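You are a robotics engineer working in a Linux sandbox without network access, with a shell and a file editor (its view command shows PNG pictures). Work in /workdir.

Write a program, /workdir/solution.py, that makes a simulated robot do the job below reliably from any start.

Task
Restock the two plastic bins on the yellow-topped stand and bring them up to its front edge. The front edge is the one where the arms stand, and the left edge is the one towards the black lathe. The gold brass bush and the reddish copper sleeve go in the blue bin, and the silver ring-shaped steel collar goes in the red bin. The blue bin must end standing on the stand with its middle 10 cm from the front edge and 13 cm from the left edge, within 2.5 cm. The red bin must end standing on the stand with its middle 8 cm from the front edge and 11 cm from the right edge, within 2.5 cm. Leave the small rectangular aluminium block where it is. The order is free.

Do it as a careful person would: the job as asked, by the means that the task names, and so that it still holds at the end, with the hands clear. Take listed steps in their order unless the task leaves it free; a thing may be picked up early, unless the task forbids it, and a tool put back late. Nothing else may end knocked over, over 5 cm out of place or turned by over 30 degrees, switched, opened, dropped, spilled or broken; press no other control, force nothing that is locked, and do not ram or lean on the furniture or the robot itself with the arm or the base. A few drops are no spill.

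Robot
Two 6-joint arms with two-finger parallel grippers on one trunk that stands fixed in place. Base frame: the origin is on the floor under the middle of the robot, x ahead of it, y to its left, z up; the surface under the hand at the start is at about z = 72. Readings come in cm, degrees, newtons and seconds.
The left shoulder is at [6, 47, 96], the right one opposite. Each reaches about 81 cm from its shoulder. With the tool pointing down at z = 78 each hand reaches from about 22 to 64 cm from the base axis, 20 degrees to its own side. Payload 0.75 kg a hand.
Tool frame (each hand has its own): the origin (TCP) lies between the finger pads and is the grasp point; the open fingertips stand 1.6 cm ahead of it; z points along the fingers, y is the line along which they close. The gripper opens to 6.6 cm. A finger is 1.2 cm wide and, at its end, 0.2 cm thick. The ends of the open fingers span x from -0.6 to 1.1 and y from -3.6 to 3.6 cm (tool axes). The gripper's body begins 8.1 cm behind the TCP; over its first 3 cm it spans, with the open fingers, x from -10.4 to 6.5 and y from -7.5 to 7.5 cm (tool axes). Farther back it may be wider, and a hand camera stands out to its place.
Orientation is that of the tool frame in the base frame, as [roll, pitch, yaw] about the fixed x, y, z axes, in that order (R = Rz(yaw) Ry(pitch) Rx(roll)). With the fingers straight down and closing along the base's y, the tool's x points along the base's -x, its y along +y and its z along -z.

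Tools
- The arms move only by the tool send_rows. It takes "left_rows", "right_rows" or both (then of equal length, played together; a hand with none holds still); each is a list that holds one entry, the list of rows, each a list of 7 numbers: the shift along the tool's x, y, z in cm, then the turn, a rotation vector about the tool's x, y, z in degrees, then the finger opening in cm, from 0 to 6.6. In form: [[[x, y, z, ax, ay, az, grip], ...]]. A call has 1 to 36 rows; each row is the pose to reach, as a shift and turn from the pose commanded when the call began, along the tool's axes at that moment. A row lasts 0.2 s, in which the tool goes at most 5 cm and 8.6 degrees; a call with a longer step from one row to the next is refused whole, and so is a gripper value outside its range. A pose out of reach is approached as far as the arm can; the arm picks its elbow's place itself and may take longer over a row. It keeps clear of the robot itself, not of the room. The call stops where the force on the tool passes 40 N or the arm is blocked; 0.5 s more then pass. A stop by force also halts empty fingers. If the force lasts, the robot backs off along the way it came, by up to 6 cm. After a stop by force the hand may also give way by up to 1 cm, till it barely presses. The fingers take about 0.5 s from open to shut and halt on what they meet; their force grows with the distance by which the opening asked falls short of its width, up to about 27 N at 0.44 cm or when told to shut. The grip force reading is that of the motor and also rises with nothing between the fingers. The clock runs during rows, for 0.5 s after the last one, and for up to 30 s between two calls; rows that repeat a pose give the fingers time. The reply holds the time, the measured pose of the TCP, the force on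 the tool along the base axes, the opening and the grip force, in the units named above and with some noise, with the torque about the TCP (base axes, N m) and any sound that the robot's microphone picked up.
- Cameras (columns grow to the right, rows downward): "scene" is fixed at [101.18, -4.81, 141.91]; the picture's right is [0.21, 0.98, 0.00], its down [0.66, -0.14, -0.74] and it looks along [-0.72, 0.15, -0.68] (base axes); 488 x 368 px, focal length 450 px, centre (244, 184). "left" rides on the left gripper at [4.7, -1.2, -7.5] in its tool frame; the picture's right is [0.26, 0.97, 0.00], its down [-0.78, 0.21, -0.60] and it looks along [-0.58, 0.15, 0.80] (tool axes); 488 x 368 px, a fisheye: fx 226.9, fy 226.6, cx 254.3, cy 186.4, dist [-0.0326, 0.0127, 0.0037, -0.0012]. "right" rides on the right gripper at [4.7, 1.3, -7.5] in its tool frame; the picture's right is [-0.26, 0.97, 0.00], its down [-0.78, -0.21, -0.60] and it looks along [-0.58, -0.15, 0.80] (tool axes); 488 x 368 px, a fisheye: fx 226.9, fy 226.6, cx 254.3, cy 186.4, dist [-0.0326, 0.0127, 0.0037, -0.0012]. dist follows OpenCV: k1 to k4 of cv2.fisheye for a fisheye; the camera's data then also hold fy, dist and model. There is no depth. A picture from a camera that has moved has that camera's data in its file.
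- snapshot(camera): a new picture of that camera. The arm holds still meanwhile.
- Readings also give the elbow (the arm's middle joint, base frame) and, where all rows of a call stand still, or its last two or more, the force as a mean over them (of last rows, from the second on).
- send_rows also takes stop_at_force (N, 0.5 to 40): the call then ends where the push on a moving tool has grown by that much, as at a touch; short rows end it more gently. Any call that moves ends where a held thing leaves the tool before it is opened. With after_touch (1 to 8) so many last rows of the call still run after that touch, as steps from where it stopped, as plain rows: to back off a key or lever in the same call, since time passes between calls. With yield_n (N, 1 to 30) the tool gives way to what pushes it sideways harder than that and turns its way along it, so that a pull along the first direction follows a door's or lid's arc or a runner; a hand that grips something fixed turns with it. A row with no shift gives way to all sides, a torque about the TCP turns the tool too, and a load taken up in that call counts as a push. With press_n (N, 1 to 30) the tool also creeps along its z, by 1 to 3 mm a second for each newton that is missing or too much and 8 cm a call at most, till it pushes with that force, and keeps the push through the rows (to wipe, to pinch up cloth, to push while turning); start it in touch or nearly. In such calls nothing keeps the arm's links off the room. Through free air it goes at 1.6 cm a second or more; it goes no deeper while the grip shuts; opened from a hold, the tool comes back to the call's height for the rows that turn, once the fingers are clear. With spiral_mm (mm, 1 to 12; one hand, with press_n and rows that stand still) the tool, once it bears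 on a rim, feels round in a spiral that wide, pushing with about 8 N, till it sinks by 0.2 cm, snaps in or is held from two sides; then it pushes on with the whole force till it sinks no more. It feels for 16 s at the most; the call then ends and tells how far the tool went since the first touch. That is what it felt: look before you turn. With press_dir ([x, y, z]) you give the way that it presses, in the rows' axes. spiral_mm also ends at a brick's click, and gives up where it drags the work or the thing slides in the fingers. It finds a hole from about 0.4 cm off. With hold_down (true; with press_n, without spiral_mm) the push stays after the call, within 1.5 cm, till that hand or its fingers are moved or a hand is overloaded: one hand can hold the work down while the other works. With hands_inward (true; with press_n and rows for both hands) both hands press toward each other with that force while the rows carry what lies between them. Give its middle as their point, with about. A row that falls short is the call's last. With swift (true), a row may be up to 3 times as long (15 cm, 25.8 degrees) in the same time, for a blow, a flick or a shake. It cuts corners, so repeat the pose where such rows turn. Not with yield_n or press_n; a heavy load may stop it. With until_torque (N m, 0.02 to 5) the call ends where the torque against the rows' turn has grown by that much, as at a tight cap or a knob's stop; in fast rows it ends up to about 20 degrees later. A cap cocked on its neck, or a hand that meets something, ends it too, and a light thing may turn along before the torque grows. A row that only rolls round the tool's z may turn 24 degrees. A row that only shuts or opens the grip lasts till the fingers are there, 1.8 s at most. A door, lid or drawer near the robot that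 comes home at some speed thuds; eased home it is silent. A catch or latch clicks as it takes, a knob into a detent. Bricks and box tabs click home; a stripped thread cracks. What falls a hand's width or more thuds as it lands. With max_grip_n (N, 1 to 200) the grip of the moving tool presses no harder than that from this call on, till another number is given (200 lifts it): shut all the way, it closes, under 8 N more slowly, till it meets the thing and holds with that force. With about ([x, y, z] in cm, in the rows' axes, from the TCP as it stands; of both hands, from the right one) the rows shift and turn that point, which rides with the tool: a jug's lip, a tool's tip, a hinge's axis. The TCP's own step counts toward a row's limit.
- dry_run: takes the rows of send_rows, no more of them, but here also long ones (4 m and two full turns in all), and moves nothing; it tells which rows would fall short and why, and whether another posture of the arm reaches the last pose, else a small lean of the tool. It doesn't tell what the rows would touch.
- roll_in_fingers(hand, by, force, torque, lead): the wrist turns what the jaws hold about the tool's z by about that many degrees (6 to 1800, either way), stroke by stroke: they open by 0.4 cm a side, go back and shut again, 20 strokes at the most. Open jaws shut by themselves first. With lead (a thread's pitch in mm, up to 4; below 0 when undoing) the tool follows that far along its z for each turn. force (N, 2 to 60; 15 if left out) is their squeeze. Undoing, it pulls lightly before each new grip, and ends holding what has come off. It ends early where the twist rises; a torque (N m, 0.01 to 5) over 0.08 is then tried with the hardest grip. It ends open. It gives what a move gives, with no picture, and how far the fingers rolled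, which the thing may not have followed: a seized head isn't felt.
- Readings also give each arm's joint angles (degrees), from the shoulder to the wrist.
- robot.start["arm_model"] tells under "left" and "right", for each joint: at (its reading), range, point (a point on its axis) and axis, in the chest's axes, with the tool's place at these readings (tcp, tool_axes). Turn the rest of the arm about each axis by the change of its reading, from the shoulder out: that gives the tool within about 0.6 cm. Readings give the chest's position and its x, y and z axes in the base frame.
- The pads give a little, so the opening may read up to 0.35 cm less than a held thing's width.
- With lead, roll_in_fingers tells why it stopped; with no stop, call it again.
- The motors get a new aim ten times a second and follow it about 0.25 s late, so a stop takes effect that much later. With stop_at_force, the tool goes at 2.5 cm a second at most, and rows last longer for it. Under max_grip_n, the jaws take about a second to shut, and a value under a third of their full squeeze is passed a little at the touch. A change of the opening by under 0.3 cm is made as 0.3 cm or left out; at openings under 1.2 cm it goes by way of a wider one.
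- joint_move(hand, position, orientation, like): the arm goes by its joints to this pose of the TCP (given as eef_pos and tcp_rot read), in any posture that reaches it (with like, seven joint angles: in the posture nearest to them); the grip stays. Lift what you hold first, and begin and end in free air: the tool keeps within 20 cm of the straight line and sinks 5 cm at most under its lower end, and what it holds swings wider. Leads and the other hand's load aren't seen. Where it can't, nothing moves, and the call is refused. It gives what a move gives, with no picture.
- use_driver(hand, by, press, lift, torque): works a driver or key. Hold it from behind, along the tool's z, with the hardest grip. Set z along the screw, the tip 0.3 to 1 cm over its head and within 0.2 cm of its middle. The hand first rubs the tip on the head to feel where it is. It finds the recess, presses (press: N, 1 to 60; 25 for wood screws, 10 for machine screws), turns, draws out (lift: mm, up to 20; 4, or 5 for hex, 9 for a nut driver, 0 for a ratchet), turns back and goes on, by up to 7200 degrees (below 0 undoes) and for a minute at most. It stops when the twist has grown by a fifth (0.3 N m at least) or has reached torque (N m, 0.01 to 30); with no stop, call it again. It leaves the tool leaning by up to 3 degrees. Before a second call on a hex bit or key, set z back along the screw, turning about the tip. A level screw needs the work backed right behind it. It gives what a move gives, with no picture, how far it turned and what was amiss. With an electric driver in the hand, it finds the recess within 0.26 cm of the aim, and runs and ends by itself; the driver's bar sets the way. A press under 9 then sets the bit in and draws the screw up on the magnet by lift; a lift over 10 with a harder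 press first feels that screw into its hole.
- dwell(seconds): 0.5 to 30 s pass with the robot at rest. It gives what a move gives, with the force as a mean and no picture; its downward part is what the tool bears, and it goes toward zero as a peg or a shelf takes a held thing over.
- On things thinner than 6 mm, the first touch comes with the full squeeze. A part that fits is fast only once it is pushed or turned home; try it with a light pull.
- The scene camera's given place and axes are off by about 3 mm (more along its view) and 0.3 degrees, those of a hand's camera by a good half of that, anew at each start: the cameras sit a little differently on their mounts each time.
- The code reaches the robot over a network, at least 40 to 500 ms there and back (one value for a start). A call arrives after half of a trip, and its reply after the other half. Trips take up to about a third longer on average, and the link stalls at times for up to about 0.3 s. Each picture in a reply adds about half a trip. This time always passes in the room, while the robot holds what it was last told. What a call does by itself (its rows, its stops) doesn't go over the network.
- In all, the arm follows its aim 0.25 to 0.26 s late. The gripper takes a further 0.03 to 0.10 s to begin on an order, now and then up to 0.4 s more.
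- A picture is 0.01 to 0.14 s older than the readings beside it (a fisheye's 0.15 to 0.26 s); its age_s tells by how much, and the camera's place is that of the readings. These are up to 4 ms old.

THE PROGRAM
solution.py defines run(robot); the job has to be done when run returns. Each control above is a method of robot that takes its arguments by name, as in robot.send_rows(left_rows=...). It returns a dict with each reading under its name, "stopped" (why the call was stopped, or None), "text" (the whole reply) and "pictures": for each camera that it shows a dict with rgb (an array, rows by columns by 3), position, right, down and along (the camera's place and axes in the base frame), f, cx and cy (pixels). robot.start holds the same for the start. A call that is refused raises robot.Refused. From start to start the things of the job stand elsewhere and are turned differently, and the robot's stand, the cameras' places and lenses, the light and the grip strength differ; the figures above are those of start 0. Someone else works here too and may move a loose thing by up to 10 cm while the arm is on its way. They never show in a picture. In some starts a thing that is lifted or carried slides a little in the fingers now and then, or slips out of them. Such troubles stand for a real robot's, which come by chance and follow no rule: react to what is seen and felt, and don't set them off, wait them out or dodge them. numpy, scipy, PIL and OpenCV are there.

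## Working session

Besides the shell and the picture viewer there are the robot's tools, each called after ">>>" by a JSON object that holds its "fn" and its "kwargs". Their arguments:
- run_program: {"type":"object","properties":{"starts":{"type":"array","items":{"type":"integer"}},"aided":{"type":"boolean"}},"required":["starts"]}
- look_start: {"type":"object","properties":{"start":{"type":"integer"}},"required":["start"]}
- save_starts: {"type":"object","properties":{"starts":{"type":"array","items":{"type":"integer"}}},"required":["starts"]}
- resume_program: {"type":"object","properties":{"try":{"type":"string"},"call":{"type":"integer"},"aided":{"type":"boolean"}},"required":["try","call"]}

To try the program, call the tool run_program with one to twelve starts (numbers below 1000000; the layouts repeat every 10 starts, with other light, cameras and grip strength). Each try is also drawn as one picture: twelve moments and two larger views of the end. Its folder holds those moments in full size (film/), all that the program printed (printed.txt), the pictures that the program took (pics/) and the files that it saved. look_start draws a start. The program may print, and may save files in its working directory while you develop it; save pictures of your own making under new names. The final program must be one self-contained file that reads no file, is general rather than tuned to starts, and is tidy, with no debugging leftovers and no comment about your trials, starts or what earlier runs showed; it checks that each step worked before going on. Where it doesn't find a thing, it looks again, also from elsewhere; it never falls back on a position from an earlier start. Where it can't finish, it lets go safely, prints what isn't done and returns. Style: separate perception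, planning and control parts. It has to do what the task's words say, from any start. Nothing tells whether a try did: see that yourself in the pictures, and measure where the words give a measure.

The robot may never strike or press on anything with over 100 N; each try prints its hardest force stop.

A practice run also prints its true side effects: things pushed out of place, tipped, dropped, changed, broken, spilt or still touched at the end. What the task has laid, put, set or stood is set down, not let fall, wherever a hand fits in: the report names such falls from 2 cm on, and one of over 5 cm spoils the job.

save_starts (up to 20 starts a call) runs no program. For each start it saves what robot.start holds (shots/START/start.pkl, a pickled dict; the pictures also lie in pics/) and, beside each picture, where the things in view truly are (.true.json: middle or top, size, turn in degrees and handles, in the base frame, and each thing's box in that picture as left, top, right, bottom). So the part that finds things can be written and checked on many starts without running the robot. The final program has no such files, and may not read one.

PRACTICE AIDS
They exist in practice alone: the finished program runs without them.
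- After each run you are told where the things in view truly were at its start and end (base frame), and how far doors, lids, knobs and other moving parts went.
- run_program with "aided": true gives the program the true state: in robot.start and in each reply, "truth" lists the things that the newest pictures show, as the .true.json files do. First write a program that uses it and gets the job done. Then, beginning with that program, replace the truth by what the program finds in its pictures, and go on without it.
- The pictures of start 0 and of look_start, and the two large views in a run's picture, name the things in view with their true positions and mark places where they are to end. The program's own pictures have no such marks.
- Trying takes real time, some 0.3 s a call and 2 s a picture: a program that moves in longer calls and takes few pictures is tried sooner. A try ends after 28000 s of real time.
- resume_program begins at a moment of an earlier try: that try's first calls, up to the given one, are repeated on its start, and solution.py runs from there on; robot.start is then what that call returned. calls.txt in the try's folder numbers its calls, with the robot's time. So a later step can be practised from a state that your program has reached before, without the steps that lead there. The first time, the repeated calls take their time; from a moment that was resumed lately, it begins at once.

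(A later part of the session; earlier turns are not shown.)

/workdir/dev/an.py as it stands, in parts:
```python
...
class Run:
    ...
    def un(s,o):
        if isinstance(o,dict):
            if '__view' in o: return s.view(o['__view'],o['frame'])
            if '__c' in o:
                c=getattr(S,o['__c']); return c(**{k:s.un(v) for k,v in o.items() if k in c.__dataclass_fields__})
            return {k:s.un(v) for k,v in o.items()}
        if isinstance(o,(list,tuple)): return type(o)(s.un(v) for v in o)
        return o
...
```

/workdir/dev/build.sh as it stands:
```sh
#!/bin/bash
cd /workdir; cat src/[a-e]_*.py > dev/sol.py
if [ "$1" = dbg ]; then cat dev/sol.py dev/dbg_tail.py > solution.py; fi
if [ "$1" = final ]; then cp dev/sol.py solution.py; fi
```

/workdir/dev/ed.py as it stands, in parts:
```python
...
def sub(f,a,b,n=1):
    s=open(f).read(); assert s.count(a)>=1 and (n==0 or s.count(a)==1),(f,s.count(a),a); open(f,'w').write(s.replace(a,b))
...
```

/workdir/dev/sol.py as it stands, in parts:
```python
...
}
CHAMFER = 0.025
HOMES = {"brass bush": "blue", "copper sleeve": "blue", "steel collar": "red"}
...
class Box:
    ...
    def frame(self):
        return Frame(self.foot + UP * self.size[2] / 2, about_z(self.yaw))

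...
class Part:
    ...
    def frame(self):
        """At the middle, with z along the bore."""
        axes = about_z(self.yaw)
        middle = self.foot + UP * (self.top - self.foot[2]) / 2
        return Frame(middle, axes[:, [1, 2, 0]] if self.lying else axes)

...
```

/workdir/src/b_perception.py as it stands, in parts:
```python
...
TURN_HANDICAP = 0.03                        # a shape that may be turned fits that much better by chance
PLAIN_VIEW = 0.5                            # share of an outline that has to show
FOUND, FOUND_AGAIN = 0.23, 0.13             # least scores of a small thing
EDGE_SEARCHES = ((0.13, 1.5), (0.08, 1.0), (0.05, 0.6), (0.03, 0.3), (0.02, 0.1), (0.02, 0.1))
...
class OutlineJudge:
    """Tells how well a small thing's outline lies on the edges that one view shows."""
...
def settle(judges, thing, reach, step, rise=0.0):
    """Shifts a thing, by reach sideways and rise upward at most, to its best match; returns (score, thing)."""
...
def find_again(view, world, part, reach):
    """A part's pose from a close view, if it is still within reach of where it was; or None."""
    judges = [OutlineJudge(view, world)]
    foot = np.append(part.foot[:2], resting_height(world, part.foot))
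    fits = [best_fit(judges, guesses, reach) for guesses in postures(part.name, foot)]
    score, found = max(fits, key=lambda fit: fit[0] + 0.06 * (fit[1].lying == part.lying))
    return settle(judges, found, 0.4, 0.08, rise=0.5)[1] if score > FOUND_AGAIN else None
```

```bash
cd /workdir; cat src/c_planning.py
```

```text
# =============================================================================
# Planning
# =============================================================================

STRETCH = 58.2                              # farthest planned distance from shoulder to wrist
YAW_RANGE = 120 * DEG                       # of a hand, either way from its middle heading
TIP_HEIGHT = 0.35                           # of the fingertips over the surface when gripping a part
RIM_DEPTH = 1.9                             # of the grasp point under a bin's rim
WALL_OPENING = 3.0
OVERHANG = 3.6                              # how far a bin may pass the stand's edge on its way
NEAR_ENOUGH = 1.2                           # of a bin to its goal
CELL = np.array([1.0, 1.5])                 # grid on which the bins' moves are planned
EASY_GRASP, BLOCKED = 3.2, 1e4              # costs
CAREFUL = ((1.7, False), (1.2, False))      # a moving bin's margin, and whether it may pass over the block
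BOLD = ((1.5, True), (0.6, True))
WORKSPACE_MIDDLE = (43.0, 0.0)
SURVEY_PLACES = (                           # from the stand's middle: ahead, aside, up, degrees turned inward
    (-4, 17, 37, 105), (-10, 17, 35, 55), (9, 22, 38, 100), (0, 32, 30, 110))


@dataclass(frozen=True, eq=False)
class Pose:
    """A downward tool pose: the fingers close across the heading yaw and lean towards it."""
    point: np.ndarray
    yaw: float
    lean: float = 0.0

    @property
    def frame(self):
        c, s = np.cos(self.lean), np.sin(self.lean)
        return Frame(self.point, about_z(self.yaw) @ [[-c, 0, s], [0, 1, 0], [-s, 0, -c]])

    def shifted(self, shift):
        return replace(self, point=self.point + shift)

    def at_height(self, z):
        return replace(self, point=np.append(self.point[:2], z))


@dataclass(frozen=True)
class Grasp:
    hand: str
    pose: Pose
    opening: float
    cost: float


@dataclass(frozen=True)
class PartMove:
    """Put a part in its bin or, as a relay, where the other hand can take it."""
    name: str
    grasp: Grasp
    relay: bool = False


@dataclass(frozen=True)
class BinMove:
    """Take a bin by a wall, square it to yaw and carry its foot along path, lift above the stand."""
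    colour: str
    grasp: Grasp
    path: np.ndarray
    yaw: float
    lift: float
    moves_left: int


def other_hand(hand):
    return "left" if hand == "right" else "right"


def middle_heading(hand):
    return -SIDES[hand] * 45 * DEG


def hand_yaws(hand, yaw, period):
    """The headings within the wrist's range that equal yaw up to multiples of period."""
    turns = wrap(yaw - middle_heading(hand), period) + span(2 * np.pi, period)
    return middle_heading(hand) + turns[np.abs(turns) <= YAW_RANGE]


def wrist_twist(hand, pose):
    dx, dy, _ = pose.point - SHOULDERS[hand]
    return abs(wrap(pose.yaw - np.arctan2(dy, dx)))


def spare_reach(hand, pose, shifts=0.0):
    wrist = pose.frame.to_world([0, 0, -HAND_LENGTH]) + shifts
    return STRETCH - np.linalg.norm(wrist - SHOULDERS[hand], axis=-1)


def gripper_points(pose, opening, shifts=np.zeros(3)):
    points = np.unique(np.vstack(gripper_pieces(opening)), axis=0)
    return pose.frame.to_world(points[points[:, 2] > -9]) + shifts[..., None, :]


def clearance(points, things, inside=None):
    """Least distance of a set of points from things; in the bin named inside, from its walls."""
    least = np.full(points.shape[:-2], 10.0)
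    for thing in things:
        gap = -thing.gap(points) - WALL if thing.name == inside else thing.gap(points)
        above = points[..., 2] - thing.top + (0.6 if thing.name in BIN_SIZES else 0.0)
        least = np.minimum(least, np.maximum(gap, above).min(axis=-1))
    return least


def obstacles(world, *but):
    things = [PLATFORM, world.block, *world.bins.values(), *world.parts.values()]
    return [thing for thing in things if thing is not None and thing.name not in but]


def shortfall(value, wanted):
    return np.maximum(wanted - value, 0)


def nearest_cell(cells, point):
    return np.unravel_index(np.linalg.norm(cells - point, axis=-1).argmin(), cells.shape[:2])


def cheapest_route(toll, allowed, cell, start, end):
    """A few straight legs between two cells of a grid of tolls per cm, as a list of cells."""
    nodes = np.argwhere(allowed)
    legs = nodes[None] - nodes[:, None]
    ground = np.dstack([toll, ~allowed]).astype(np.float32)
    costs = np.zeros(legs.shape[:2])
    shares = np.linspace(0, 1, 30)
    for share in shares:
        met = sample(ground, (nodes[:, None] + share * legs)[..., ::-1] + 0.5)
        costs += met[..., 0] + BLOCKED * (met[..., 1] > 0.3)
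    costs = costs / len(shares) * np.linalg.norm(legs * cell, axis=-1) + 3.0
    first, last = (np.flatnonzero((nodes == node).all(axis=1))[0] for node in (start, end))
    _, towards_end = dijkstra(costs, indices=last, return_predecessors=True)
    route = [first]
    while route[-1] != last:
        route.append(towards_end[route[-1]])
    return [tuple(node) for node in nodes[route]]


# ---- Where the hands look from ----------------------------------------------

def within_reach(hand, pose):
    towards_shoulder = unit(SHOULDERS[hand] - pose.frame.to_world([0, 0, -HAND_LENGTH]))
    return pose.shifted(towards_shoulder * shortfall(spare_reach(hand, pose), 2.0))


def parking_pose(hand):
    return Pose(np.array([28.0, 40.0 * SIDES[hand], 110.0]), middle_heading(hand))


def survey_pose(hand, stand, attempt):
    """A place high over the stand; each attempt looks from another one."""
    ahead, aside, height, turn = SURVEY_PLACES[attempt % len(SURVEY_PLACES)]
    x, y = WORKSPACE_MIDDLE if stand is None else stand.foot[:2]
    side = SIDES[hand]
    return within_reach(hand, Pose(np.array([x + ahead, y + side * aside, TOP + height]), -side * turn * DEG))


def inspection_pose(box, attempt):
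    """A hand and a place from which its camera sees the whole floor of a bin."""
    hand = min(SIDES, key=lambda name: np.linalg.norm(box.foot - SHOULDERS[name]))
    yaw = middle_heading(hand) + (0, 50, -50)[attempt % 3] * DEG
    return hand, within_reach(hand, Pose(box.foot + 21 * UP, yaw))


# ---- Parts ------------------------------------------------------------------

def grasp_pose(part, yaw, lean):
    """The pose that has the part's middle on the fingers' centre line, the tips just off the surface."""
    turned = Pose(np.zeros(3), yaw, lean).frame
    tip_height = TIP_HEIGHT + 0.5 * abs(np.sin(lean))
    middle = part.frame.origin
    back = (middle[2] - part.foot[2] - tip_height) / np.cos(lean)
    return Pose(middle - turned.to_world([PAD_MIDDLE, 0, TIP - back]), yaw, lean)


def grip_width(part, yaw):
    skew = part.lying * (yaw - part.yaw)
    return 2 * part.radius * abs(np.cos(skew)) + part.length * abs(np.sin(skew))


def part_grasps(world, name, hand, max_cost=BLOCKED, but=(), under_way=None):
    """A hand's best grasp of a part for each heading, roomy and upright ones first.

    With a pose under way, those like it come first and the limits are looser.
    """
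    part = world.parts[name]
    things, inside = obstacles(world, name, *but), world.bin_at(part.foot)
    yaws = hand_yaws(hand, part.yaw if part.lying else world.stand.yaw, 15 * DEG)
    least_spare, least_room = (-1.0, -0.3) if under_way else (0.0, 0.1)
    best = {}
    for yaw, lean in product(yaws, span(32 * DEG, 8 * DEG)):
        pose, width = grasp_pose(part, yaw, lean), grip_width(part, yaw)
        spare = spare_reach(hand, pose)
        for slack in (2.6, 1.8, 1.0) if spare > least_spare else ():
            room = min(clearance(gripper_points(pose, width + slack), things, inside), 0.7 * slack)
            cost = (abs(lean) / (16 * DEG) + 0.2 * wrist_twist(hand, pose) + 2 * shortfall(room, 1.8) ** 2
                    + 0.15 * shortfall(spare, 2.0) + shortfall(spare, 0.0)
                    + part.lying * (np.sin(yaw - part.yaw) ** 2 + 2 * np.sin(2 * (yaw - part.yaw)) ** 2))
            if under_way:
                cost += abs(yaw - under_way.yaw) + 3 * abs(lean - under_way.lean)
            if room > least_room and cost < (best[yaw].cost if yaw in best else max_cost):
                best[yaw] = Grasp(hand, pose, min(width + slack, FULL_OPENING), cost)
    return sorted(best.values(), key=lambda grasp: grasp.cost)


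def plan_grasp(world, name, hand, max_cost=BLOCKED, under_way=None):
    return next(iter(part_grasps(world, name, hand, max_cost, under_way=under_way)), None)


def release_opening(width):
    return width + 0.9


def berths(world, name, hand):
    """For each heading and lean: the pose in the middle of a part's bin, shifts from there, and their room."""
    box = world.bins[HOMES[name]]
    part = Part(name, box.foot + WALL * UP)
    contents = [other for other in world.parts.values() if other.name != name and box.gap(other.foot) < 0]
    shifts = grid(*(span(half - 3, 1.0) for half in box.half[:2])).reshape(-1, 3) @ box.frame.axes.T
    for yaw, lean in product(hand_yaws(hand, box.yaw, 22.5 * DEG), (0, 10 * DEG, 18 * DEG)):
        pose = grasp_pose(part, yaw, lean)
        points = gripper_points(pose, release_opening(2 * part.radius), shifts)
        room = clearance(points, [PLATFORM, box, *contents], inside=box.name)
        for other in contents:
            room = np.minimum(room, other.gap(part.foot + shifts) - part.radius - 0.5)
        yield pose, shifts, room


def plan_berth(world, name, grasp, least_room):
    """Where the grasp sets the part down in its bin, or None if the hand doesn't reach in."""
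    best_cost, best = BLOCKED, None
    for pose, shifts, room in berths(world, name, grasp.hand):
        spare = spare_reach(grasp.hand, pose, shifts)
        costs = (shortfall(room, 2.2) ** 2 + 0.2 * shortfall(spare, 2.0) + 0.2 * wrist_twist(grasp.hand, pose)
                 + 2 * abs(pose.lean - grasp.pose.lean)
                 + BLOCKED * ((room < least_room) | (spare < least_room - 1.0)))
        if costs.min() < best_cost:
            best_cost, best = costs.min(), pose.shifted(shifts[costs.argmin()])
    return best


def plan_rest(world, name, grasp, taker):
    """Where the grasp sets the part down on the stand, as it stood, so that the hand taker gets at it."""
    part, half = world.parts[name], world.stand.half
    spots = world.stand.frame.to_world(grid(span(half[0] - 4, 1), span(half[1] - 4, 1), half[2])).reshape(-1, 3)
    things = obstacles(world, name)
    gaps = np.min([thing.gap(spots) for thing in things], axis=0)
    costs = (shortfall(gaps, 7.0) ** 2 + shortfall(-world.stand.gap(spots), 9.0)
             + shortfall(PLATFORM.gap(spots), 11.0) + 0.02 * np.linalg.norm(spots - part.foot, axis=1)
             + 3 * shortfall(spare_reach(taker, Pose(2 * UP, 0.0), spots), 2.0))
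    best_cost, best = BLOCKED, None
    for yaw in hand_yaws(grasp.hand, 0.0, 30 * DEG):
        pose, shifts = grasp_pose(part, yaw, grasp.pose.lean), spots - part.foot
        room = clearance(gripper_points(pose, grasp.opening, shifts), things)
        unfit = (room < 1.2) | (gaps < 3.5) | (spare_reach(grasp.hand, pose, shifts) < 0)
        total = costs + wrist_twist(grasp.hand, pose) + BLOCKED * unfit
        if total.min() < best_cost:
            best_cost, best = total.min(), pose.shifted(shifts[total.argmin()])
    return best


def plan_carry(world, name, hand, start, end):
    """Waypoints for a carried part that keep it over the stand and off the wrong bin and the block."""
    half, step = world.stand.half, 2.5
    cells = world.stand.frame.to_world(grid(span(half[0], step), span(half[1], step), half[2]))
    toll = 1 + 0.2 * shortfall(-world.stand.gap(cells), 8.0)
    toll += 5 * shortfall(spare_reach(hand, Pose(UP * (start.point[2] - TOP), 0.0), cells), 0.0)
    for thing in obstacles(world, HOMES[name], "platform", *PART_SIZES):
        toll += shortfall(thing.gap(cells), 4.0)
    ends = (nearest_cell(cells, pose.point) for pose in (start, end))
    route = cheapest_route(toll, np.ones(toll.shape, bool), step, *ends)
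    points = [start.point, *(np.append(cells[cell][:2], end.point[2]) for cell in route[1:-1]), end.point]
    covered = np.cumsum(np.linalg.norm(np.diff(points, axis=0), axis=1) + 1e-6)
    return [Pose(point, start.yaw + share * (end.yaw - start.yaw), start.lean + share * (end.lean - start.lean))
            for point, share in zip(points[1:], covered / covered[-1])]


# ---- Bins -------------------------------------------------------------------

def wall_grasps(box):
    """The ways in which a hand can pinch one of a bin's walls."""
    for hand, quarter in product(SIDES, range(4)):
        out, along = (heading(box.yaw + turns * np.pi / 2) for turns in (quarter, quarter + 1))
        depth, width = box.half[quarter % 2], box.half[1 - quarter % 2]
        middle = box.foot + out * (depth - WALL / 2) + UP * (box.size[2] - RIM_DEPTH)
        inward = along * np.sign(along @ (SHOULDERS[hand] - middle))
        for yaw in hand_yaws(hand, box.yaw + (quarter + 1) * np.pi / 2, np.pi):
            for lean, offset, cost in ((0, 0, 0), (12, 0, 1), (22, 0, 3), (22, width - 4.5, 7)):
                pose = Pose(middle + inward * offset, yaw, lean * DEG)
                yield Grasp(hand, pose, WALL_OPENING, 10 + cost + (depth > width))


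def carried_along(pose, before, after):
    """A pose fixed to a box, after the box has moved."""
    point = (after.frame @ before.frame.inverse()).to_world(pose.point)
    return Pose(point, pose.yaw + wrap(after.yaw - before.yaw), pose.lean)


class Places:
    """The grid of places on the stand that one bin, set square, can be brought to."""

    def __init__(self, world, colour, margin, over_block):
        stand, box = world.stand, world.bins[colour]
        self.box = box
        self.square = replace(box, yaw=box.yaw - wrap(box.yaw - stand.yaw, np.pi / 2))
        self.half, self.half_now = (np.abs(about_z(b.yaw - stand.yaw)[:2, :2]) @ box.half[:2]
                                    for b in (self.square, box))
        here = stand.frame.to_local(box.foot)[:2]
        limits = np.maximum(stand.half[:2] - self.half + OVERHANG, np.abs(here) + 0.01)
        lines = [start + span(60, step) for start, step in zip(here, CELL)]
        self.lines = [line[np.abs(line) <= limit] for line, limit in zip(lines, limits)]
        self.feet = stand.frame.to_world(grid(*self.lines, stand.half[2]))
        self.shifts = self.feet - box.foot
        self.travel = np.linalg.norm(self.shifts, axis=-1)
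        self.start = nearest_cell(self.feet, box.foot)
        self.goal = self.start if world.miss(colour) <= NEAR_ENOUGH else nearest_cell(self.feet, world.goal(colour))
        self.fixed = [PLATFORM] + [part for part in world.parts.values() if not world.bin_at(part.foot)]
        self.passable = np.all([self._keeps(thing, 2 * margin if isinstance(thing, Part) else margin)
                                for thing in self.fixed], axis=0)
        self.restful = self.passable.copy()
        if world.block is not None:
            self.fixed.append(world.block)
            self.restful &= self._keeps(world.block, margin)
        if not over_block:
            self.passable = self.restful

    def gaps(self, thing):
        """The bin's distance from a thing, at each place."""
        axes = self.square.frame.axes
        offsets = np.abs((thing.foot - self.feet) @ axes)[..., :2]
        if isinstance(thing, Box):
            extent = (np.abs(axes.T @ thing.frame.axes) @ thing.half)[:2]
        else:
            extent = np.hypot(thing.radius, thing.lying * thing.length / 2)
        return (offsets - extent - self.square.half[:2]).max(axis=-1)

    def _keeps(self, thing, margin):
        """Where the bin keeps the margin from a thing, or at first at least gets no closer to it."""
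        gaps = self.gaps(thing)
        return (gaps >= margin) | ((gaps >= gaps[self.start] - 0.1) & (self.travel < 12))

    def workable(self, grasp):
        """The places at which a grasp of the squared bin is in reach and clear of the fixed things."""
        cells = self.passable & (spare_reach(grasp.hand, grasp.pose, self.shifts) > 0)
        cells[cells] = clearance(gripper_points(grasp.pose, grasp.opening, self.shifts[cells]), self.fixed) > 0.8
        return cells


class Shunter:
    """Plans how the two bins get past each other. Its arrays are indexed [blue x, blue y, red x, red y]."""

    def __init__(self, world, margin, over_block):
        self.world, self.over_block = world, over_block
        self.places = {colour: Places(world, colour, margin, over_block) for colour in BIN_SIZES}
        blue, red = self.places["blue"], self.places["red"]
        self.start = blue.start + red.start
        gaps = self._gaps("blue", np.zeros(2), blue.half)
        near_start = self.spread("blue", blue.travel) + self.spread("red", red.travel) < 12
        self.apart = (gaps >= margin) | ((gaps >= gaps[self.start] - 0.1) & near_start)
        self.restful = self.apart & self.spread("blue", blue.restful) & self.spread("red", red.restful)
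        self.options = [option for colour, places in self.places.items() for grasp in wall_grasps(places.square)
                        if (option := self._option(colour, grasp))]

    @staticmethod
    def spread(colour, cells):
        return cells[:, :, None, None] if colour == "blue" else cells[None, None]

    def _other(self, colour):
        return self.places["red" if colour == "blue" else "blue"]

    def _now(self, colour, states):
        """The cells of one bin in an array of states, with the other bin where it stands."""
        return states[:, :, self.start[2], self.start[3]] if colour == "blue" else states[self.start[:2]]

    def _gaps(self, colour, offset, half):
        """In each state, the other bin's distance from a rectangle that rides with this one."""
        own, other = self.places[colour], self._other(colour)
        extent = np.where(other.travel[..., None] < 0.1, other.half_now, other.half)
        dx, dy = (np.abs(own.lines[k][:, None] + offset[k] - other.lines[k]) - half[k] for k in (0, 1))
        gaps = np.maximum(dx[:, None, :, None] - extent[..., 0], dy[None, :, None, :] - extent[..., 1])
        return gaps if colour == "blue" else gaps.transpose(2, 3, 0, 1)

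    def _option(self, colour, grasp):
        """The states in which a grasp works, and which of them one move by it joins."""
        cells = self.places[colour].workable(grasp)
        if not cells.any():
            return None
        offset = ((grasp.pose.point - self.places[colour].box.foot) @ self.world.stand.frame.axes)[:2]
        fingers = np.abs(about_z(grasp.pose.yaw - self.world.stand.yaw)[:2, :2]) @ (3.2, 4.0)
        free = self.apart & self.spread(colour, cells) & (self._gaps(colour, offset, fingers) > 0)
        neighbours = np.zeros((3, 3, 3, 3), bool)
        neighbours[np.s_[:, :, 1, 1] if colour == "blue" else np.s_[1, 1]] = ndimage.generate_binary_structure(2, 1)
        states = np.flatnonzero(free).astype(np.int32)
        return colour, grasp, states, ndimage.label(free, neighbours)[0].ravel()[states]

    def _if_set_down(self, colour, costs):
        """The costs after setting a bin down, allowing for a miss of one cell."""
        return ndimage.maximum_filter(costs, self.spread(colour, np.ones((3, 3))).shape, mode="nearest")

    def at_goal(self, colour):
        cells = np.zeros(self.places[colour].travel.shape, bool)
        cells[self.places[colour].goal] = True
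        return self.spread(colour, ndimage.maximum_filter(cells, 3))

    def _costs_to_reach(self, wanted):
        """For each state, the cost of the moves that lead to a wanted one."""
        costs = np.where(wanted & self.restful, 0, BLOCKED).astype(np.int16)
        for _ in range(8):
            before = costs.copy()
            landed = {colour: self._if_set_down(colour, before).ravel() for colour in self.places}
            for colour, grasp, states, groups in self.options:
                cheapest = np.full(groups.max(initial=0) + 1, BLOCKED, np.int16)
                np.minimum.at(cheapest, groups, landed[colour][states])
                costs.ravel()[states] = np.minimum(costs.ravel()[states], cheapest[groups] + grasp.cost)
            costs[~self.restful] = BLOCKED
            if costs[self.start] == before[self.start] < BLOCKED or np.array_equal(costs, before):
                break
        return costs

    def first_move(self, wanted):
        """The first of the cheapest moves to a wanted state, or None."""
        costs = self._costs_to_reach(wanted)
        landed = {colour: self._now(colour, self._if_set_down(colour, costs)) for colour in self.places}
        best_total, best = BLOCKED, None
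        for colour, grasp, states, groups in self.options:
            labels = np.zeros(costs.shape, np.int32)
            labels.ravel()[states] = groups
            region = self._now(colour, labels) == (labels[self.start] or -1)
            totals = np.where(region & (self.places[colour].travel > 0.1), landed[colour] + grasp.cost, BLOCKED)
            if totals.min() < best_total:
                best_total, best = totals.min(), (colour, grasp, region, totals == totals.min())
        return best and self._move(*best, moves_left=int(best_total - best[1].cost) // 10)

    def _move(self, colour, grasp, region, ends, moves_left):
        places, goal = self.places[colour], self.world.goal(colour)
        room = np.min([places.gaps(thing) for thing in (*places.fixed, self._other(colour).box)], axis=0)
        overhang = (np.abs(grid(*places.lines))[..., :2] + places.half - self.world.stand.half[:2]).max(axis=-1)
        toll = 1 + 0.5 * shortfall(np.maximum(room, 0), 4.0) ** 2 + 0.3 * np.maximum(overhang, 0)
        detour = places.travel + np.linalg.norm(places.feet - goal, axis=-1) + 2 * toll
        detour -= 2 * np.minimum(ndimage.distance_transform_edt(np.pad(ends, 1))[1:-1, 1:-1], 3)
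        end = places.goal if ends[places.goal] else np.unravel_index(np.where(ends, detour, np.inf).argmin(), ends.shape)
        route = cheapest_route(toll, region, CELL, places.start, end)
        path = np.array([places.feet[cell] for cell in route[1:-1]] + [goal if end == nearest_cell(places.feet, goal) else places.feet[end]])
        grasp = replace(grasp, pose=carried_along(grasp.pose, places.square, places.box))
        return BinMove(colour, grasp, path, places.square.yaw, 4.2 if self.over_block else 1.5, moves_left)


def stocking_states(shunter, name, hand, max_cost):
    """The states of the bins in which a hand can both take a part and reach into its bin."""
    world, home = shunter.world, shunter.places[HOMES[name]]
    takes, puts = np.zeros(shunter.apart.shape, bool), np.zeros(home.travel.shape, bool)
    if world.bin_at(world.parts[name].foot):
        return takes
    for grasp in part_grasps(world, name, hand, max_cost - 0.7, but=BIN_SIZES):
        blue, red = (clearance(gripper_points(grasp.pose, grasp.opening, -places.shifts), [places.square])
                     for places in shunter.places.values())
        takes |= shunter.spread("blue", blue > 1.3) & shunter.spread("red", red > 1.3)
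    takes[shunter.start] = False
    for pose, shifts, room in berths(world, name, hand) if takes.any() else ():
        puts |= (spare_reach(hand, pose, home.shifts[:, :, None] + shifts[room > 1.3]) > 0.2).any(axis=-1)
    return takes & shunter.spread(HOMES[name], puts)


# ---- The next step ----------------------------------------------------------

def open_grasps(world, max_cost):
    """(name, grasp) for the parts that are still to be stocked, the easiest first."""
    pairs = [(name, grasp) for name, hand in product(world.loose_parts(), SIDES)
             if (grasp := plan_grasp(world, name, hand, max_cost))]
    return sorted(pairs, key=lambda pair: pair[1].cost)


def plan_relay(world, grasps, max_cost):
    """Of these grasps, one that passes a part on to the hand that doesn't reach it; or None."""
    for name, grasp in grasps:
        taker = other_hand(grasp.hand)
        if (plan_grasp(world, name, taker, max_cost) is None and plan_rest(world, name, grasp, taker)
                and plan_berth(world, name, replace(grasp, hand=taker), 1.0)):
            return PartMove(name, grasp, relay=True)
    return None


def plan_stocking(world, max_cost, least_room, manners):
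    """The next step towards having the parts in their bins, within these limits; or None."""
    grasps = open_grasps(world, max_cost)
    for name, grasp in grasps:
        if plan_berth(world, name, grasp, least_room):
            return PartMove(name, grasp)
    relay = plan_relay(world, grasps, max_cost)
    for manner in manners if world.loose_parts() else ():
        shunter = Shunter(world, *manner)
        states = [stocking_states(shunter, *pair, max_cost) for pair in product(world.loose_parts(), SIDES)]
        move = shunter.first_move(np.any(states, axis=0))
        if move:
            return relay if relay and move.moves_left > 0 else move
    return relay


def plan_clearing(world):
    """A move of a part out of a tight spot into the open, or None."""
    for name, grasp in open_grasps(world, BLOCKED):
        rest = plan_rest(world, name, grasp, other_hand(grasp.hand))
        if rest and np.linalg.norm(rest.point - grasp.pose.point) > 4:
            return PartMove(name, grasp, relay=True)
    return None


def plan_delivery(world):
    """The next step towards having the bins at their goals, or None."""
    if all(world.miss(colour) <= NEAR_ENOUGH for colour in world.bins):
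        return None
    for manner in CAREFUL + BOLD:
        shunter = Shunter(world, *manner)
        move = shunter.first_move(shunter.at_goal("blue") & shunter.at_goal("red"))
        if move:
            return move
    return None


def plan_step(world):
    """The next move: stocking comes before delivery, and roomy ways before tight ones."""
    return (plan_stocking(world, EASY_GRASP, 1.0, CAREFUL) or plan_stocking(world, BLOCKED, 0.5, CAREFUL)
            or plan_clearing(world) or plan_stocking(world, BLOCKED, 0.5, BOLD) or plan_delivery(world))
```

```bash
cd /workdir; cat src/e_job.py; cat dev/ed.py dev/dbg_tail.py dev/an.py
```

```text
# =============================================================================
# The job
# =============================================================================

MAX_ROUNDS = 40
MAX_SETBACKS = 8                            # in a row
CARRY_HEIGHT = TOP + 12.8                   # a held part clears the bins' rims here
MOVED, TURNED = 1.8, 12 * DEG               # a thing found this far off calls for a new plan


class Job:
    def __init__(self, robot):
        self.robot = robot
        readings = dict(robot.start)
        self.arms = {hand: Arm(robot, hand, readings) for hand in SIDES}
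        self.eyes = Eyes(robot, self.arms)
        self.world = World()
        self.working_hand = "left"

    def take_turn(self, hand):
        """Clears the other arm away and returns this hand's arm."""
        idle = other_hand(hand)
        self.arms[idle].travel(parking_pose(idle))
        self.working_hand = hand
        return self.arms[hand]

    def reach_over(self, grasp):
        arm = self.take_turn(grasp.hand)
        arm.open(grasp.opening)
        arm.travel(grasp.pose)
        return arm

    def park(self):
        for hand in (self.working_hand, other_hand(self.working_hand)):
            with suppress(Setback):
                self.arms[hand].let_go()
                self.arms[hand].travel(parking_pose(hand))

    # ---- Looking ------------------------------------------------------------

    def look(self, *cameras):
        """New views; the bins' places and the hands' biases are brought up to date from them."""
        views = self.eyes.look(*cameras)
        if self.world.stand is None:
            self.world.stand = find_stand(list(views.values()))
        if self.world.stand is None:
            raise Setback("the stand isn't in sight")
        if "scene" in views:
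            for box in find_bins(list(views.values()), self.world).values():
                self.world.put_bin(box)
        else:
            align(list(views.values()), {"stand": self.world.stand, **self.world.bins}, [])
        self.eyes.true_hands(views)
        return views

    def note(self, things):
        self.world.block = things.pop("block", self.world.block)
        self.world.parts.update(things)

    def survey(self, first_place):
        """Finds everything anew, from further places as long as something is missing."""
        world = self.world
        world.parts = {name: part for name, part in world.parts.items() if world.bin_at(part.foot)}
        for attempt in range(len(SURVEY_PLACES)):
            for hand in (self.working_hand, other_hand(self.working_hand)):
                self.arms[hand].travel(survey_pose(hand, world.stand, first_place + attempt))
            self.note(find_small_things(self.look("scene", *SIDES).values(), world))
            if not world.missing():
                return
        self.inspect_bins(first_place)

    def inspect_bins(self, attempt):
        """Looks down into each bin to see what is in it."""
        world = self.world
        for colour in list(world.bins):
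            hand, pose = inspection_pose(world.bins[colour], attempt)
            self.take_turn(hand).travel(pose)
            things = find_small_things([self.look("scene", hand)[hand]], world)
            world.parts = {name: part for name, part in world.parts.items() if world.bin_at(part.foot) != colour}
            self.note({name: thing for name, thing in things.items() if world.bin_at(thing.foot) == colour})

    # ---- Parts --------------------------------------------------------------

    def close_in_on_part(self, arm, name, grasp):
        """Comes down by stages, with a look at each, till the part is between the fingers."""
        world = self.world
        for height in (9.0, 4.0, 0.0, 0.0, 0.0):
            arm.move(grasp.pose.shifted((height + 3) * UP), grasp.pose.shifted(height * UP))
            view = self.look(arm.hand, *["scene"] * (height > 5))[arm.hand]
            part = find_again(view, world, world.parts[name], MOVED)
            if part is None:
                del world.parts[name]
                raise Setback(f"the {name} isn't where it was seen")
            world.parts[name] = part
            miss = arm.tool.to_local(grasp_pose(part, grasp.pose.yaw, grasp.pose.lean).point)
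            if height == 0 and np.all(np.abs(miss) < (0.35, 0.7, 0.5)):
                return grasp
            grasp = plan_grasp(world, name, arm.hand, under_way=grasp.pose)
            if grasp is None:
                raise Setback(f"the {arm.hand} hand doesn't get at the {name}")
            if abs(grasp.opening - arm.opening) > 0.3:
                arm.open(grasp.opening)
        raise Setback(f"the {arm.hand} hand doesn't line up with the {name}")

    def carry_part(self, arm, step, grasp):
        """Lifts the held part, takes it to its place with a fresh look there, and lowers it."""
        world, name, hand = self.world, step.name, arm.hand
        arm.move(arm.pose.at_height(CARRY_HEIGHT))
        for looks in range(4):
            arm.check_hold()
            target = (plan_rest(world, name, grasp, other_hand(hand)) if step.relay
                      else plan_berth(world, name, grasp, least_room=0.0))
            target = target or plan_rest(world, name, grasp, hand) or grasp.pose
            over = target.at_height(CARRY_HEIGHT)
            if looks and np.linalg.norm(over.point - arm.pose.point) < 2 * MOVED:
                break
            arm.move(*plan_carry(world, name, hand, arm.pose, over), speed=STEADY)
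            self.look("scene", hand)
        arm.move(over, target)
        arm.check_hold()

    def move_part(self, step):
        world, name = self.world, step.name
        arm = self.reach_over(step.grasp)
        grasp = self.close_in_on_part(arm, name, step.grasp)
        part = world.parts[name]
        arm.grip(*(grip_width(part, grasp.pose.yaw + turn) for turn in span(45 * DEG, 15 * DEG)))
        try:
            self.carry_part(arm, step, grasp)
        except Setback:
            del world.parts[name]
            if arm.is_holding:
                arm.travel(grasp.pose)
                arm.move(grasp.pose)
            raise
        foot = arm.tool.to_world([PAD_MIDDLE, 0, 1])
        world.parts[name] = replace(part, foot=np.append(foot[:2], resting_height(world, foot)))
        arm.let_go()

    # ---- Bins ---------------------------------------------------------------

    def check_bins(self, arm):
        """Looks whether the bins stand about where they are thought to."""
        expected = list(self.world.bins.values())
        self.look("scene", arm.hand)
        for box in expected:
            change = box.frame.change_to(self.world.bins[box.name].frame)
            if np.linalg.norm(change[:3]) > MOVED or np.linalg.norm(change[3:]) > TURNED:
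                raise Setback(f"the {box.name} bin isn't where it was expected")

    def close_in_on_wall(self, arm, colour, pose):
        """Comes down by stages, with a look at each, till the bin's wall is between the fingers."""
        planned, target = self.world.bins[colour], pose
        for height in (RIM_DEPTH + TIP + 2.0, 0.0, 0.0):
            arm.move(target.shifted((height + 3) * UP), target.shifted(height * UP))
            self.check_bins(arm)
            target = carried_along(pose, planned, self.world.bins[colour])
            if height == 0 and np.all(np.abs(arm.tool.to_local(target.point)) < (1.0, 0.6, 0.8)):
                return
            if height > 0:
                arm.move(target.shifted(height * UP))
        raise Setback(f"the {arm.hand} hand doesn't line up with the {colour} bin")

    def carry_bin(self, arm, step, path):
        """Lifts the held bin, takes it along the path, sets it down and looks where it stands."""
        box = self.world.bins[step.colour]
        hold = replace(arm.pose, point=arm.tool.origin).at_height(step.grasp.pose.point[2])
        poses = [carried_along(hold, box, replace(box, foot=foot, yaw=step.yaw)) for foot in path]
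        arm.move(hold.shifted(step.lift * UP))
        arm.check_hold()
        arm.move(*[pose.shifted(step.lift * UP) for pose in poses], speed=STEADY)
        arm.check_hold()
        arm.move(poses[-1], speed=GENTLE / 2)
        self.world.put_bin(replace(box, foot=path[-1], yaw=step.yaw))
        self.check_bins(arm)

    def move_bin(self, step):
        arm = self.reach_over(step.grasp)
        self.close_in_on_wall(arm, step.colour, step.grasp.pose)
        arm.grip(WALL)
        try:
            self.check_bins(arm)
            for path in (step.path, step.path[-1:], step.path[-1:]):
                self.carry_bin(arm, step, path)
                if np.linalg.norm(self.world.bins[step.colour].foot - path[-1]) < NEAR_ENOUGH / 2:
                    break
        except Setback:
            if arm.is_holding:
                arm.move(arm.pose.at_height(step.grasp.pose.point[2]))
            raise
        arm.open(WALL_OPENING)
        arm.rise()

    # ---- The whole ----------------------------------------------------------

    def left_to_do(self):
        world = self.world
        parts = [f"the {name} isn't in the {HOMES[name]} bin" for name in HOMES if not world.is_stocked(name)]
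        bins = [f"the {colour} bin isn't at its place" for colour in BIN_SIZES
                if colour not in world.bins or world.miss(colour) > 1.5 * NEAR_ENOUGH]
        return ", ".join(parts + bins)

    def do_round(self, first_place):
        """Looks and does the next step; returns whether the job was seen to be done."""
        self.arms[self.working_hand].let_go()
        self.survey(first_place)
        if len(self.world.bins) < len(BIN_SIZES):
            raise Setback("a bin isn't in sight")
        step = plan_step(self.world)
        if isinstance(step, PartMove):
            self.move_part(step)
        elif isinstance(step, BinMove):
            self.move_bin(step)
        else:
            self.inspect_bins(first_place)
            if self.left_to_do():
                raise Setback(self.left_to_do())
        return step is None

    def work(self):
        setbacks = 0
        for _ in range(MAX_ROUNDS):
            try:
                if setbacks == MAX_SETBACKS or self.do_round(max(setbacks - 1, 0)):
                    return
                setbacks = 0
            except Setback as setback:
                print(f"Looking again: {setback}")
                setbacks += 1

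    def run(self):
        try:
            self.park()
            self.work()
        finally:
            self.park()
            left = self.left_to_do()
            print(f"Not done: {left}." if left else "Both bins are stocked and stand at the front edge.")


def run(robot):
    Job(robot).run()
A,B,C,D,E=['/workdir/src/'+n+'.py' for n in('a_model','b_perception','c_planning','d_control','e_job')]
def sub(f,a,b,n=1):
    s=open(f).read(); assert s.count(a)>=1 and (n==0 or s.count(a)==1),(f,s.count(a),a); open(f,'w').write(s.replace(a,b))
def between(f,a,b,new):
    s=open(f).read(); i=s.index(a); j=len(s) if b is None else s.index(b,i); open(f,'w').write(s[:i]+new+s[j:])


# ---- development logging ----
import pickle, time, dataclasses, traceback
LOG = []
def plain(o):
    if dataclasses.is_dataclass(o): return {'__c': type(o).__name__, **{f.name: plain(getattr(o, f.name)) for f in dataclasses.fields(o)}}
    if isinstance(o, View): return {'__view': o._n, 'frame': plain(o.frame)}
    if isinstance(o, dict): return {k: plain(v) for k, v in o.items()}
    if isinstance(o, tuple): return tuple(plain(v) for v in o)
    if isinstance(o, (list, type({}.values()))): return [plain(v) for v in o]
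    if isinstance(o, (Arm, Job)): return getattr(o, 'hand', None)
    return o
class Proxy:
    def __init__(s, r): s.r = r; s.start = r.start; s.Refused = r.Refused; s.n = 0
    def __getattr__(s, name):
        def call(**k):
            s.n += 1
            try: d = getattr(s.r, name)(**k)
            except s.Refused as e: LOG.append(('refused', name, str(e))); raise
            LOG.append(('call', name, s.n, k if name != 'send_rows' else {a: len(b[0]) for a, b in k.items() if 'rows' in a}, {a: b for a, b in d.items() if a != 'pictures'})); return d
        return call
_vi = View.__init__
def _view(s, picture, frame, cast, pieces):
    _vi(s, picture, frame, cast, pieces); s._n = len(LOG)
    LOG.append(('view', {**picture, 'rgb': cv2.imencode('.png', np.asarray(picture['rgb']))[1]}, plain(frame), cast, [p.astype(np.float32) for p in pieces]))
View.__init__ = _view
def _wrap(f):
    def g(*a, **k):
        pa = plain(a); t0 = time.process_time(); r = f(*a, **k); LOG.append(('fn', f.__name__, pa, plain(r), time.process_time() - t0)); return r
    return g
for _n in ('find_stand', 'find_bins', 'find_small_things', 'find_again', 'plan_step'): globals()[_n] = _wrap(globals()[_n])
_mv = Arm.move
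def _move(s, *w, **k):
    try: _mv(s, *w, **k)
    finally: LOG.append(('move', s.hand, plain(w), plain(s.aim), plain(s.command), plain(s.as_read), s.friction.backward.copy(), s.bias.copy(), s.opening))
Arm.move = _move
_th = Eyes.true_hands
def _true(s, views):
    _th(s, views); LOG.append(('bias', {h: (s.arms[h].bias.copy(), plain(s.arms[h].tool)) for h in views if h in s.arms}, plain(views)))
Eyes.true_hands = _true
def _si(s, m): LOG.append(('setback', m)); Exception.__init__(s, m)
Setback.__init__ = _si
def run(robot):
    LOG.append(('start', {a: b for a, b in robot.start.items() if a != 'pictures'}))
    try: Job(Proxy(robot)).run()
    finally: pickle.dump(LOG, open('log.pkl', 'wb'))
import sys,glob; sys.path.insert(0,'/workdir/dev')
from t1 import *
from dataclasses import replace
NM={'aluminium block':'block','yellow stand top':'stand'}
class Run:
    def __init__(s,d):
        s.d=d; s.L=pickle.load(open(f'/workdir/runs/{d}/log.pkl','rb')); s.T=[]; T={}; s.R=[]; R={}; s.N=[]; n=0
        for e in s.L:
            r=e[1] if e[0]=='start' else e[4] if e[0]=='call' else {}
            if e[0]=='call': n=e[2]
            T={**T,**{NM.get(k,k):{**v,'n':n} for k,v in tt(r).items()}}; s.T.append(T); R={**R,**r}; s.R.append(R); s.N.append(n)
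        s.stand=next((s.un(e[3]) for e in s.L if e[0]=='fn' and e[1]=='find_stand' and e[3]),None)
    def view(s,n,frame=None):
        _,p,f,cast,pcs=s.L[n]; v=S.View({**p,'rgb':cv2.imdecode(p['rgb'],-1)},s.un(f),cast,[q.astype(float) for q in pcs])
        if frame: v.frame=s.un(frame)
        return v
    def un(s,o):
        if isinstance(o,dict):
            if '__view' in o: return s.view(o['__view'],o['frame'])
            if '__c' in o:
                c=getattr(S,o['__c']); return c(**{k:s.un(v) for k,v in o.items() if k in c.__dataclass_fields__})
            return {k:s.un(v) for k,v in o.items()}
        if isinstance(o,(list,tuple)): return type(o)(s.un(v) for v in o)
        return o
    def rel(s,p):
        q=s.stand.frame.to_local(p); return np.r_[q[:2]+s.T[-1]['stand']['top'][:2],p[2]]
    def mine(s,p):
        q=s.stand.frame.to_world(np.r_[np.array(p[:2])-s.T[-1]['stand']['top'][:2],0]); return np.r_[q[:2],p[2]]
    def err(s,i,t):
        return np.linalg.norm(s.rel(t.foot)[:2]-s.T[i][t.name]['centre'][:2]) if t.name in s.T[i] else -1
    def story(s,moves=False):
        o=[]
        for i,e in enumerate(s.L):
            if e[0]=='fn':
                r=s.un(e[3])
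                if e[1].startswith('plan') and r: o.append(f'| #{i} '+(r.name[:2]+('>' if r.relay else '') if isinstance(r,S.PartMove) else r.colour.upper()+f'x{len(r.path)}'+'^'*(r.lift>3))+f':{r.grasp.hand[0].upper()}~{r.grasp.pose.lean/S.DEG:.0f} c{r.grasp.cost:.1f}')
                if e[1]=='find_small_things': o.append(f'{"S" if len(e[2][0])>1 else "I"}{len(r)}'+''.join(f'[#{i} {n[:2]}{s.err(i,t):.1f}'+'L'*getattr(t,'lying',0)+']' for n,t in r.items() if s.err(i,t)>0.8 or getattr(t,'lying',0)))
                if e[1]=='find_again': o.append('a'+('None' if r is None else f'#{i}:{s.err(i,r):.1f}'*bool(s.err(i,r)>0.7 or r.lying)+'L'*r.lying))
                if e[1]=='find_bins': m=max(s.err(i,t) for t in r.values()) if len(r)==2 else 99; o+=[f'#{i}b{m:.1f}']*bool(m>0.7)
            if e[0] in('setback','refused'): o.append(f'!!#{i} {e[-1][4:50]}')
            if e[0]=='call' and e[4].get('stopped'): o.append(f'STOP c{e[2]}')
            if e[0]=='call' and any(w in e[4]['text'] for w in('thud','sound','heard')): o.append(f'SOUND c{e[2]}')
        print(s.d,*o)
def crop(v,t,n=110,cm=4.0,draw=True):
    c=v.project(t.frame.origin); s=n/2/(cm*v.scale(t.foot)); M=np.array([[s,0,n/2-s*(c[0]-.5)],[0,s,n/2-s*(c[1]-.5)]])
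    im=cv2.warpAffine((255*(np.clip(v.rgb[...,::-1],0,255)/255)**.7).astype(np.uint8),M,(n,n),flags=cv2.INTER_CUBIC)
    m=cv2.warpAffine(v.open,M,(n,n))<.5; im[m]=im[m]*[1,.75,1]
    if draw:
        for uv in (v.project(t.outline(v.frame.origin,.5)[0])-c)*s+n/2: cv2.circle(im,tuple(np.clip(uv,-9,999).round().astype(int)),0,(0,255,0),-1)
    return im
def label(im,t): cv2.putText(im,t,(1,9),0,.33,(255,255,255),1,cv2.LINE_AA); return im
def sheet(ims,cols,f):
    ims=list(ims); ims+=[ims[0]*0]*(-len(ims)%cols); cv2.imwrite('/workdir/v/'+f,np.vstack([np.hstack(ims[k:k+cols]) for k in range(0,len(ims),cols)]))
if __name__=='__main__':
    for a in sys.argv[1:]:
        for d in sorted(glob.glob(f'/workdir/runs/{a}')): Run(d.split('/')[-1]).story()
```

```bash
cd /workdir/dev; cat eva.py; cat t1.py | head -40; ls ../runs
```

```text
from an import *
from multiprocessing import Pool
cv2.setNumThreads(1)
def work(d):
    r=Run(d); out=[]
    for i,e in enumerate(r.L):
        if e[:2]!=('fn','find_again') or (d=='005_start6' and i>200) or (d=='005_start9' and 110<i<140): continue
        v,W,p,reach=r.un(e[2]); J=[S.OutlineJudge(v,W)]; T=r.T[i][p.name]
        ly=abs(np.diff(T['foot_top_z'])[0]-p.length)>.2 or (d=='006_start10' and 350<i<380) or (p.name=='brass bush' and p.lying)
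        F=[S.best_fit(J,g,reach) for g in S.postures(p.name,np.r_[p.foot[:2],S.resting_height(W,p.foot)])]; ly=int(ly)
        there=r.err(i,p)<1.8
        out.append((there,F[ly][0],F[1-ly][0],[label(crop(v,F[k][1],130),f'{d[2]}.{d[9:]}#{i} {100*F[k][0]:.0f} c{100*S.credibility(J,F[k][1]):.0f}') for k in(ly,1-ly)],e[3]['foot'][2]-72 if e[3] else 0))
    return out
if __name__=='__main__':
    with Pool(2) as p: O=sum(p.map(work,[d.split('/')[-1] for d in sorted(glob.glob('/workdir/runs/'+sys.argv[1]))],1),[])
    G=[o for o in O if o[0]]; H=[o for o in O if not o[0]]
    print(len(G),'true',np.percentile([o[1] for o in G],[0,2,10,50]),'margin',np.percentile([o[1]-o[2] for o in G],[0,2,10,50]),'absent',np.sort([max(o[1:3]) for o in H]),'z',np.percentile([o[4] for o in G],[5,50,95]))
    sheet([o[3][0] for o in sorted(G,key=lambda o:o[1])[:8]]+[im for o in sorted(G,key=lambda o:o[1]-o[2])[:8] for im in o[3]],8,'a.png')
import sys,time; sys.path.insert(0,'/workdir/dev')
from lib import *
import sol as S
np.set_printoptions(precision=2,suppress=True,linewidth=220,floatmode='fixed',sign=' ')
def tool(d,h): return S.Frame(np.array(d[h+'_eef_pos']),Rot.from_euler('xyz',d[h+'_tcp_rot'],degrees=True).as_matrix())
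def pieces(d):
    out=[]
    for h in S.SIDES:
        T=tool(d,h); out+=[T.to_world(p) for p in S.gripper_pieces(d[h+'_gripper_width'])]
    return out
def show(v,boxes,Sc=1.3,parts=()):
    im=up(np.clip(v.rgb,0,255).astype(np.uint8),Sc,0.7); m=cv2.resize(v.open,im.shape[1::-1])<0.5; im[m]=im[m]*[1,0.6,1]
    for b in list(boxes)+list(parts):
        P=b.outline(v.frame.origin,0.7 if max(getattr(b,'size',[1]))>6 else 0.3)[0]
        for uv in v.project(P[v.sees(P,[o for o in boxes if o.name in S.BIN_SIZES and o is not b])]): cv2.circle(im,tuple(np.round(uv*Sc-.5).astype(int)),0,(0,255,0),-1)
    return im
if __name__=='__main__':
  ims=[]
  for s in range(20):
    d=start(s); T=truth(s); t0=time.time()
    V={c:S.View(p,S.camera_frame(p),S.colour_cast(p),pieces(d)) for c,p in d['pictures'].items()}; F0={c:v.frame for c,v in V.items()}
    st=S.find_stand(list(V.values())); W=S.World(stand=st); B=S.find_bins(list(V.values()),W)
    es=st.foot[:2]-T['yellow stand top']['top'][:2]; o=[]
    for h in S.SIDES:
        t=tool(d,h); c=t.change_to(V[h].frame@F0[h].inverse()@t); c[3:]/=S.DEG; c[:2]-=es; o.append(c)
    print('%2d'%s,np.r_[es,st.yaw/S.DEG],*[np.r_[B[c].foot[:2]-T[c]['centre'][:2]-es,B[c].yaw/S.DEG] for c in B],*[np.array2string(c,precision=1) for c in o],'%.1f'%(time.time()-t0))
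    if s in (17,9): ims+=[show(v,[st,*B.values()]) for v in V.values()]
  mont(ims,3,'/workdir/v/a.png')
002_start10
003_start2
003_start22
003_start32
004_start0
004_start3
005_start1
005_start2
005_start4
005_start5
005_start6
005_start7
005_start8
005_start9
006_start10
006_start11
006_start12
006_start13
006_start14
006_start15
006_start16
006_start17
006_start18
006_start19
006_start6
006_start9
```

```bash
cd /workdir/dev; export OMP_NUM_THREADS=1 OPENBLAS_NUM_THREADS=1
cat > evz.py <<'E'
from an import *
from multiprocessing import Pool
cv2.setNumThreads(1)
CH=(0.025,0.05,0.075)
def work(d):
    r=Run(d); out=[]
    for i,e in enumerate(r.L):
        if e[:2]!=('fn','find_again') or not e[3]: continue
        v,W,p,reach=r.un(e[2]); J=[S.OutlineJudge(v,W)]
        f=r.un(e[3]); f=replace(f,foot=np.r_[f.foot[:2],72.])
        row=[v.frame.origin[2]-72,list(S.PART_SIZES).index(p.name)]
        for c in CH:
            S.CHAMFER=c
            g=S.settle(J,f,0.4,0.06)[1]
            sc,g=S.settle(J,g,0.4,0.08,rise=0.8); row+=[sc,g.foot[2]-72]
        out.append(row)
    return out
if __name__=='__main__':
    with Pool(2) as p: O=np.array(sum(p.map(work,[d.split('/')[-1] for d in sorted(glob.glob('/workdir/runs/'+sys.argv[1]))],1),[]))
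    for k in range(3):
        for lo,hi in((0,11.5),(11.5,16),(16,30)):
            m=(O[:,1]==k)&(O[:,0]>lo)&(O[:,0]<hi); print(k,lo,m.sum(),np.median(O[m,2:],0),O[m,3::2].std(0))
E
time python evz.py '006*'
```

```text
0 0 16 [ 0.51 -0.12  0.50  0.00  0.48  0.16] [ 0.10  0.11  0.11]
0 11.5 12 [ 0.50 -0.04  0.49  0.08  0.48  0.20] [ 0.26  0.32  0.36]
0 16 13 [ 0.55 -0.40  0.56 -0.08  0.56  0.24] [ 0.28  0.26  0.31]
1 0 19 [ 0.51 -0.16  0.48  0.00  0.46  0.08] [ 0.15  0.14  0.18]
1 11.5 11 [ 0.55 -0.08  0.54  0.00  0.53  0.24] [ 0.12  0.23  0.22]
1 16 12 [ 0.57 -0.08  0.55  0.00  0.53  0.36] [ 0.20  0.30  0.40]
2 0 19 [ 0.46 -0.16  0.46  0.00  0.46  0.00] [ 0.16  0.11  0.13]
2 11.5 17 [ 0.52 -0.24  0.52 -0.08  0.51  0.00] [ 0.20  0.23  0.21]
2 16 10 [ 0.54 -0.36  0.54 -0.28  0.54  0.04] [ 0.25  0.29  0.29]
real	0m3.981s
user	0m6.972s
sys	0m0.237s
```

```bash
cd /workdir/dev; python - <<'E'
from ed import *
sub(A,"CHAMFER = 0.025","CHAMFER = 0.05")
sub(B,"FOUND, FOUND_AGAIN = 0.23, 0.13  ","FOUND, FOUND_AGAIN = 0.23, 0.09  ")
sub(B,"PLAIN_VIEW = 0.5 ","SAME_POSTURE = 0.12                         # another posture has to fit that much better\nPLAIN_VIEW = 0.5 ")
sub(B,"fit[0] + 0.06 * (fit[1].lying","fit[0] + SAME_POSTURE * (fit[1].lying")
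E
./build.sh dbg; cd ..; python -c "import solution"
```

```text
(no output)
```

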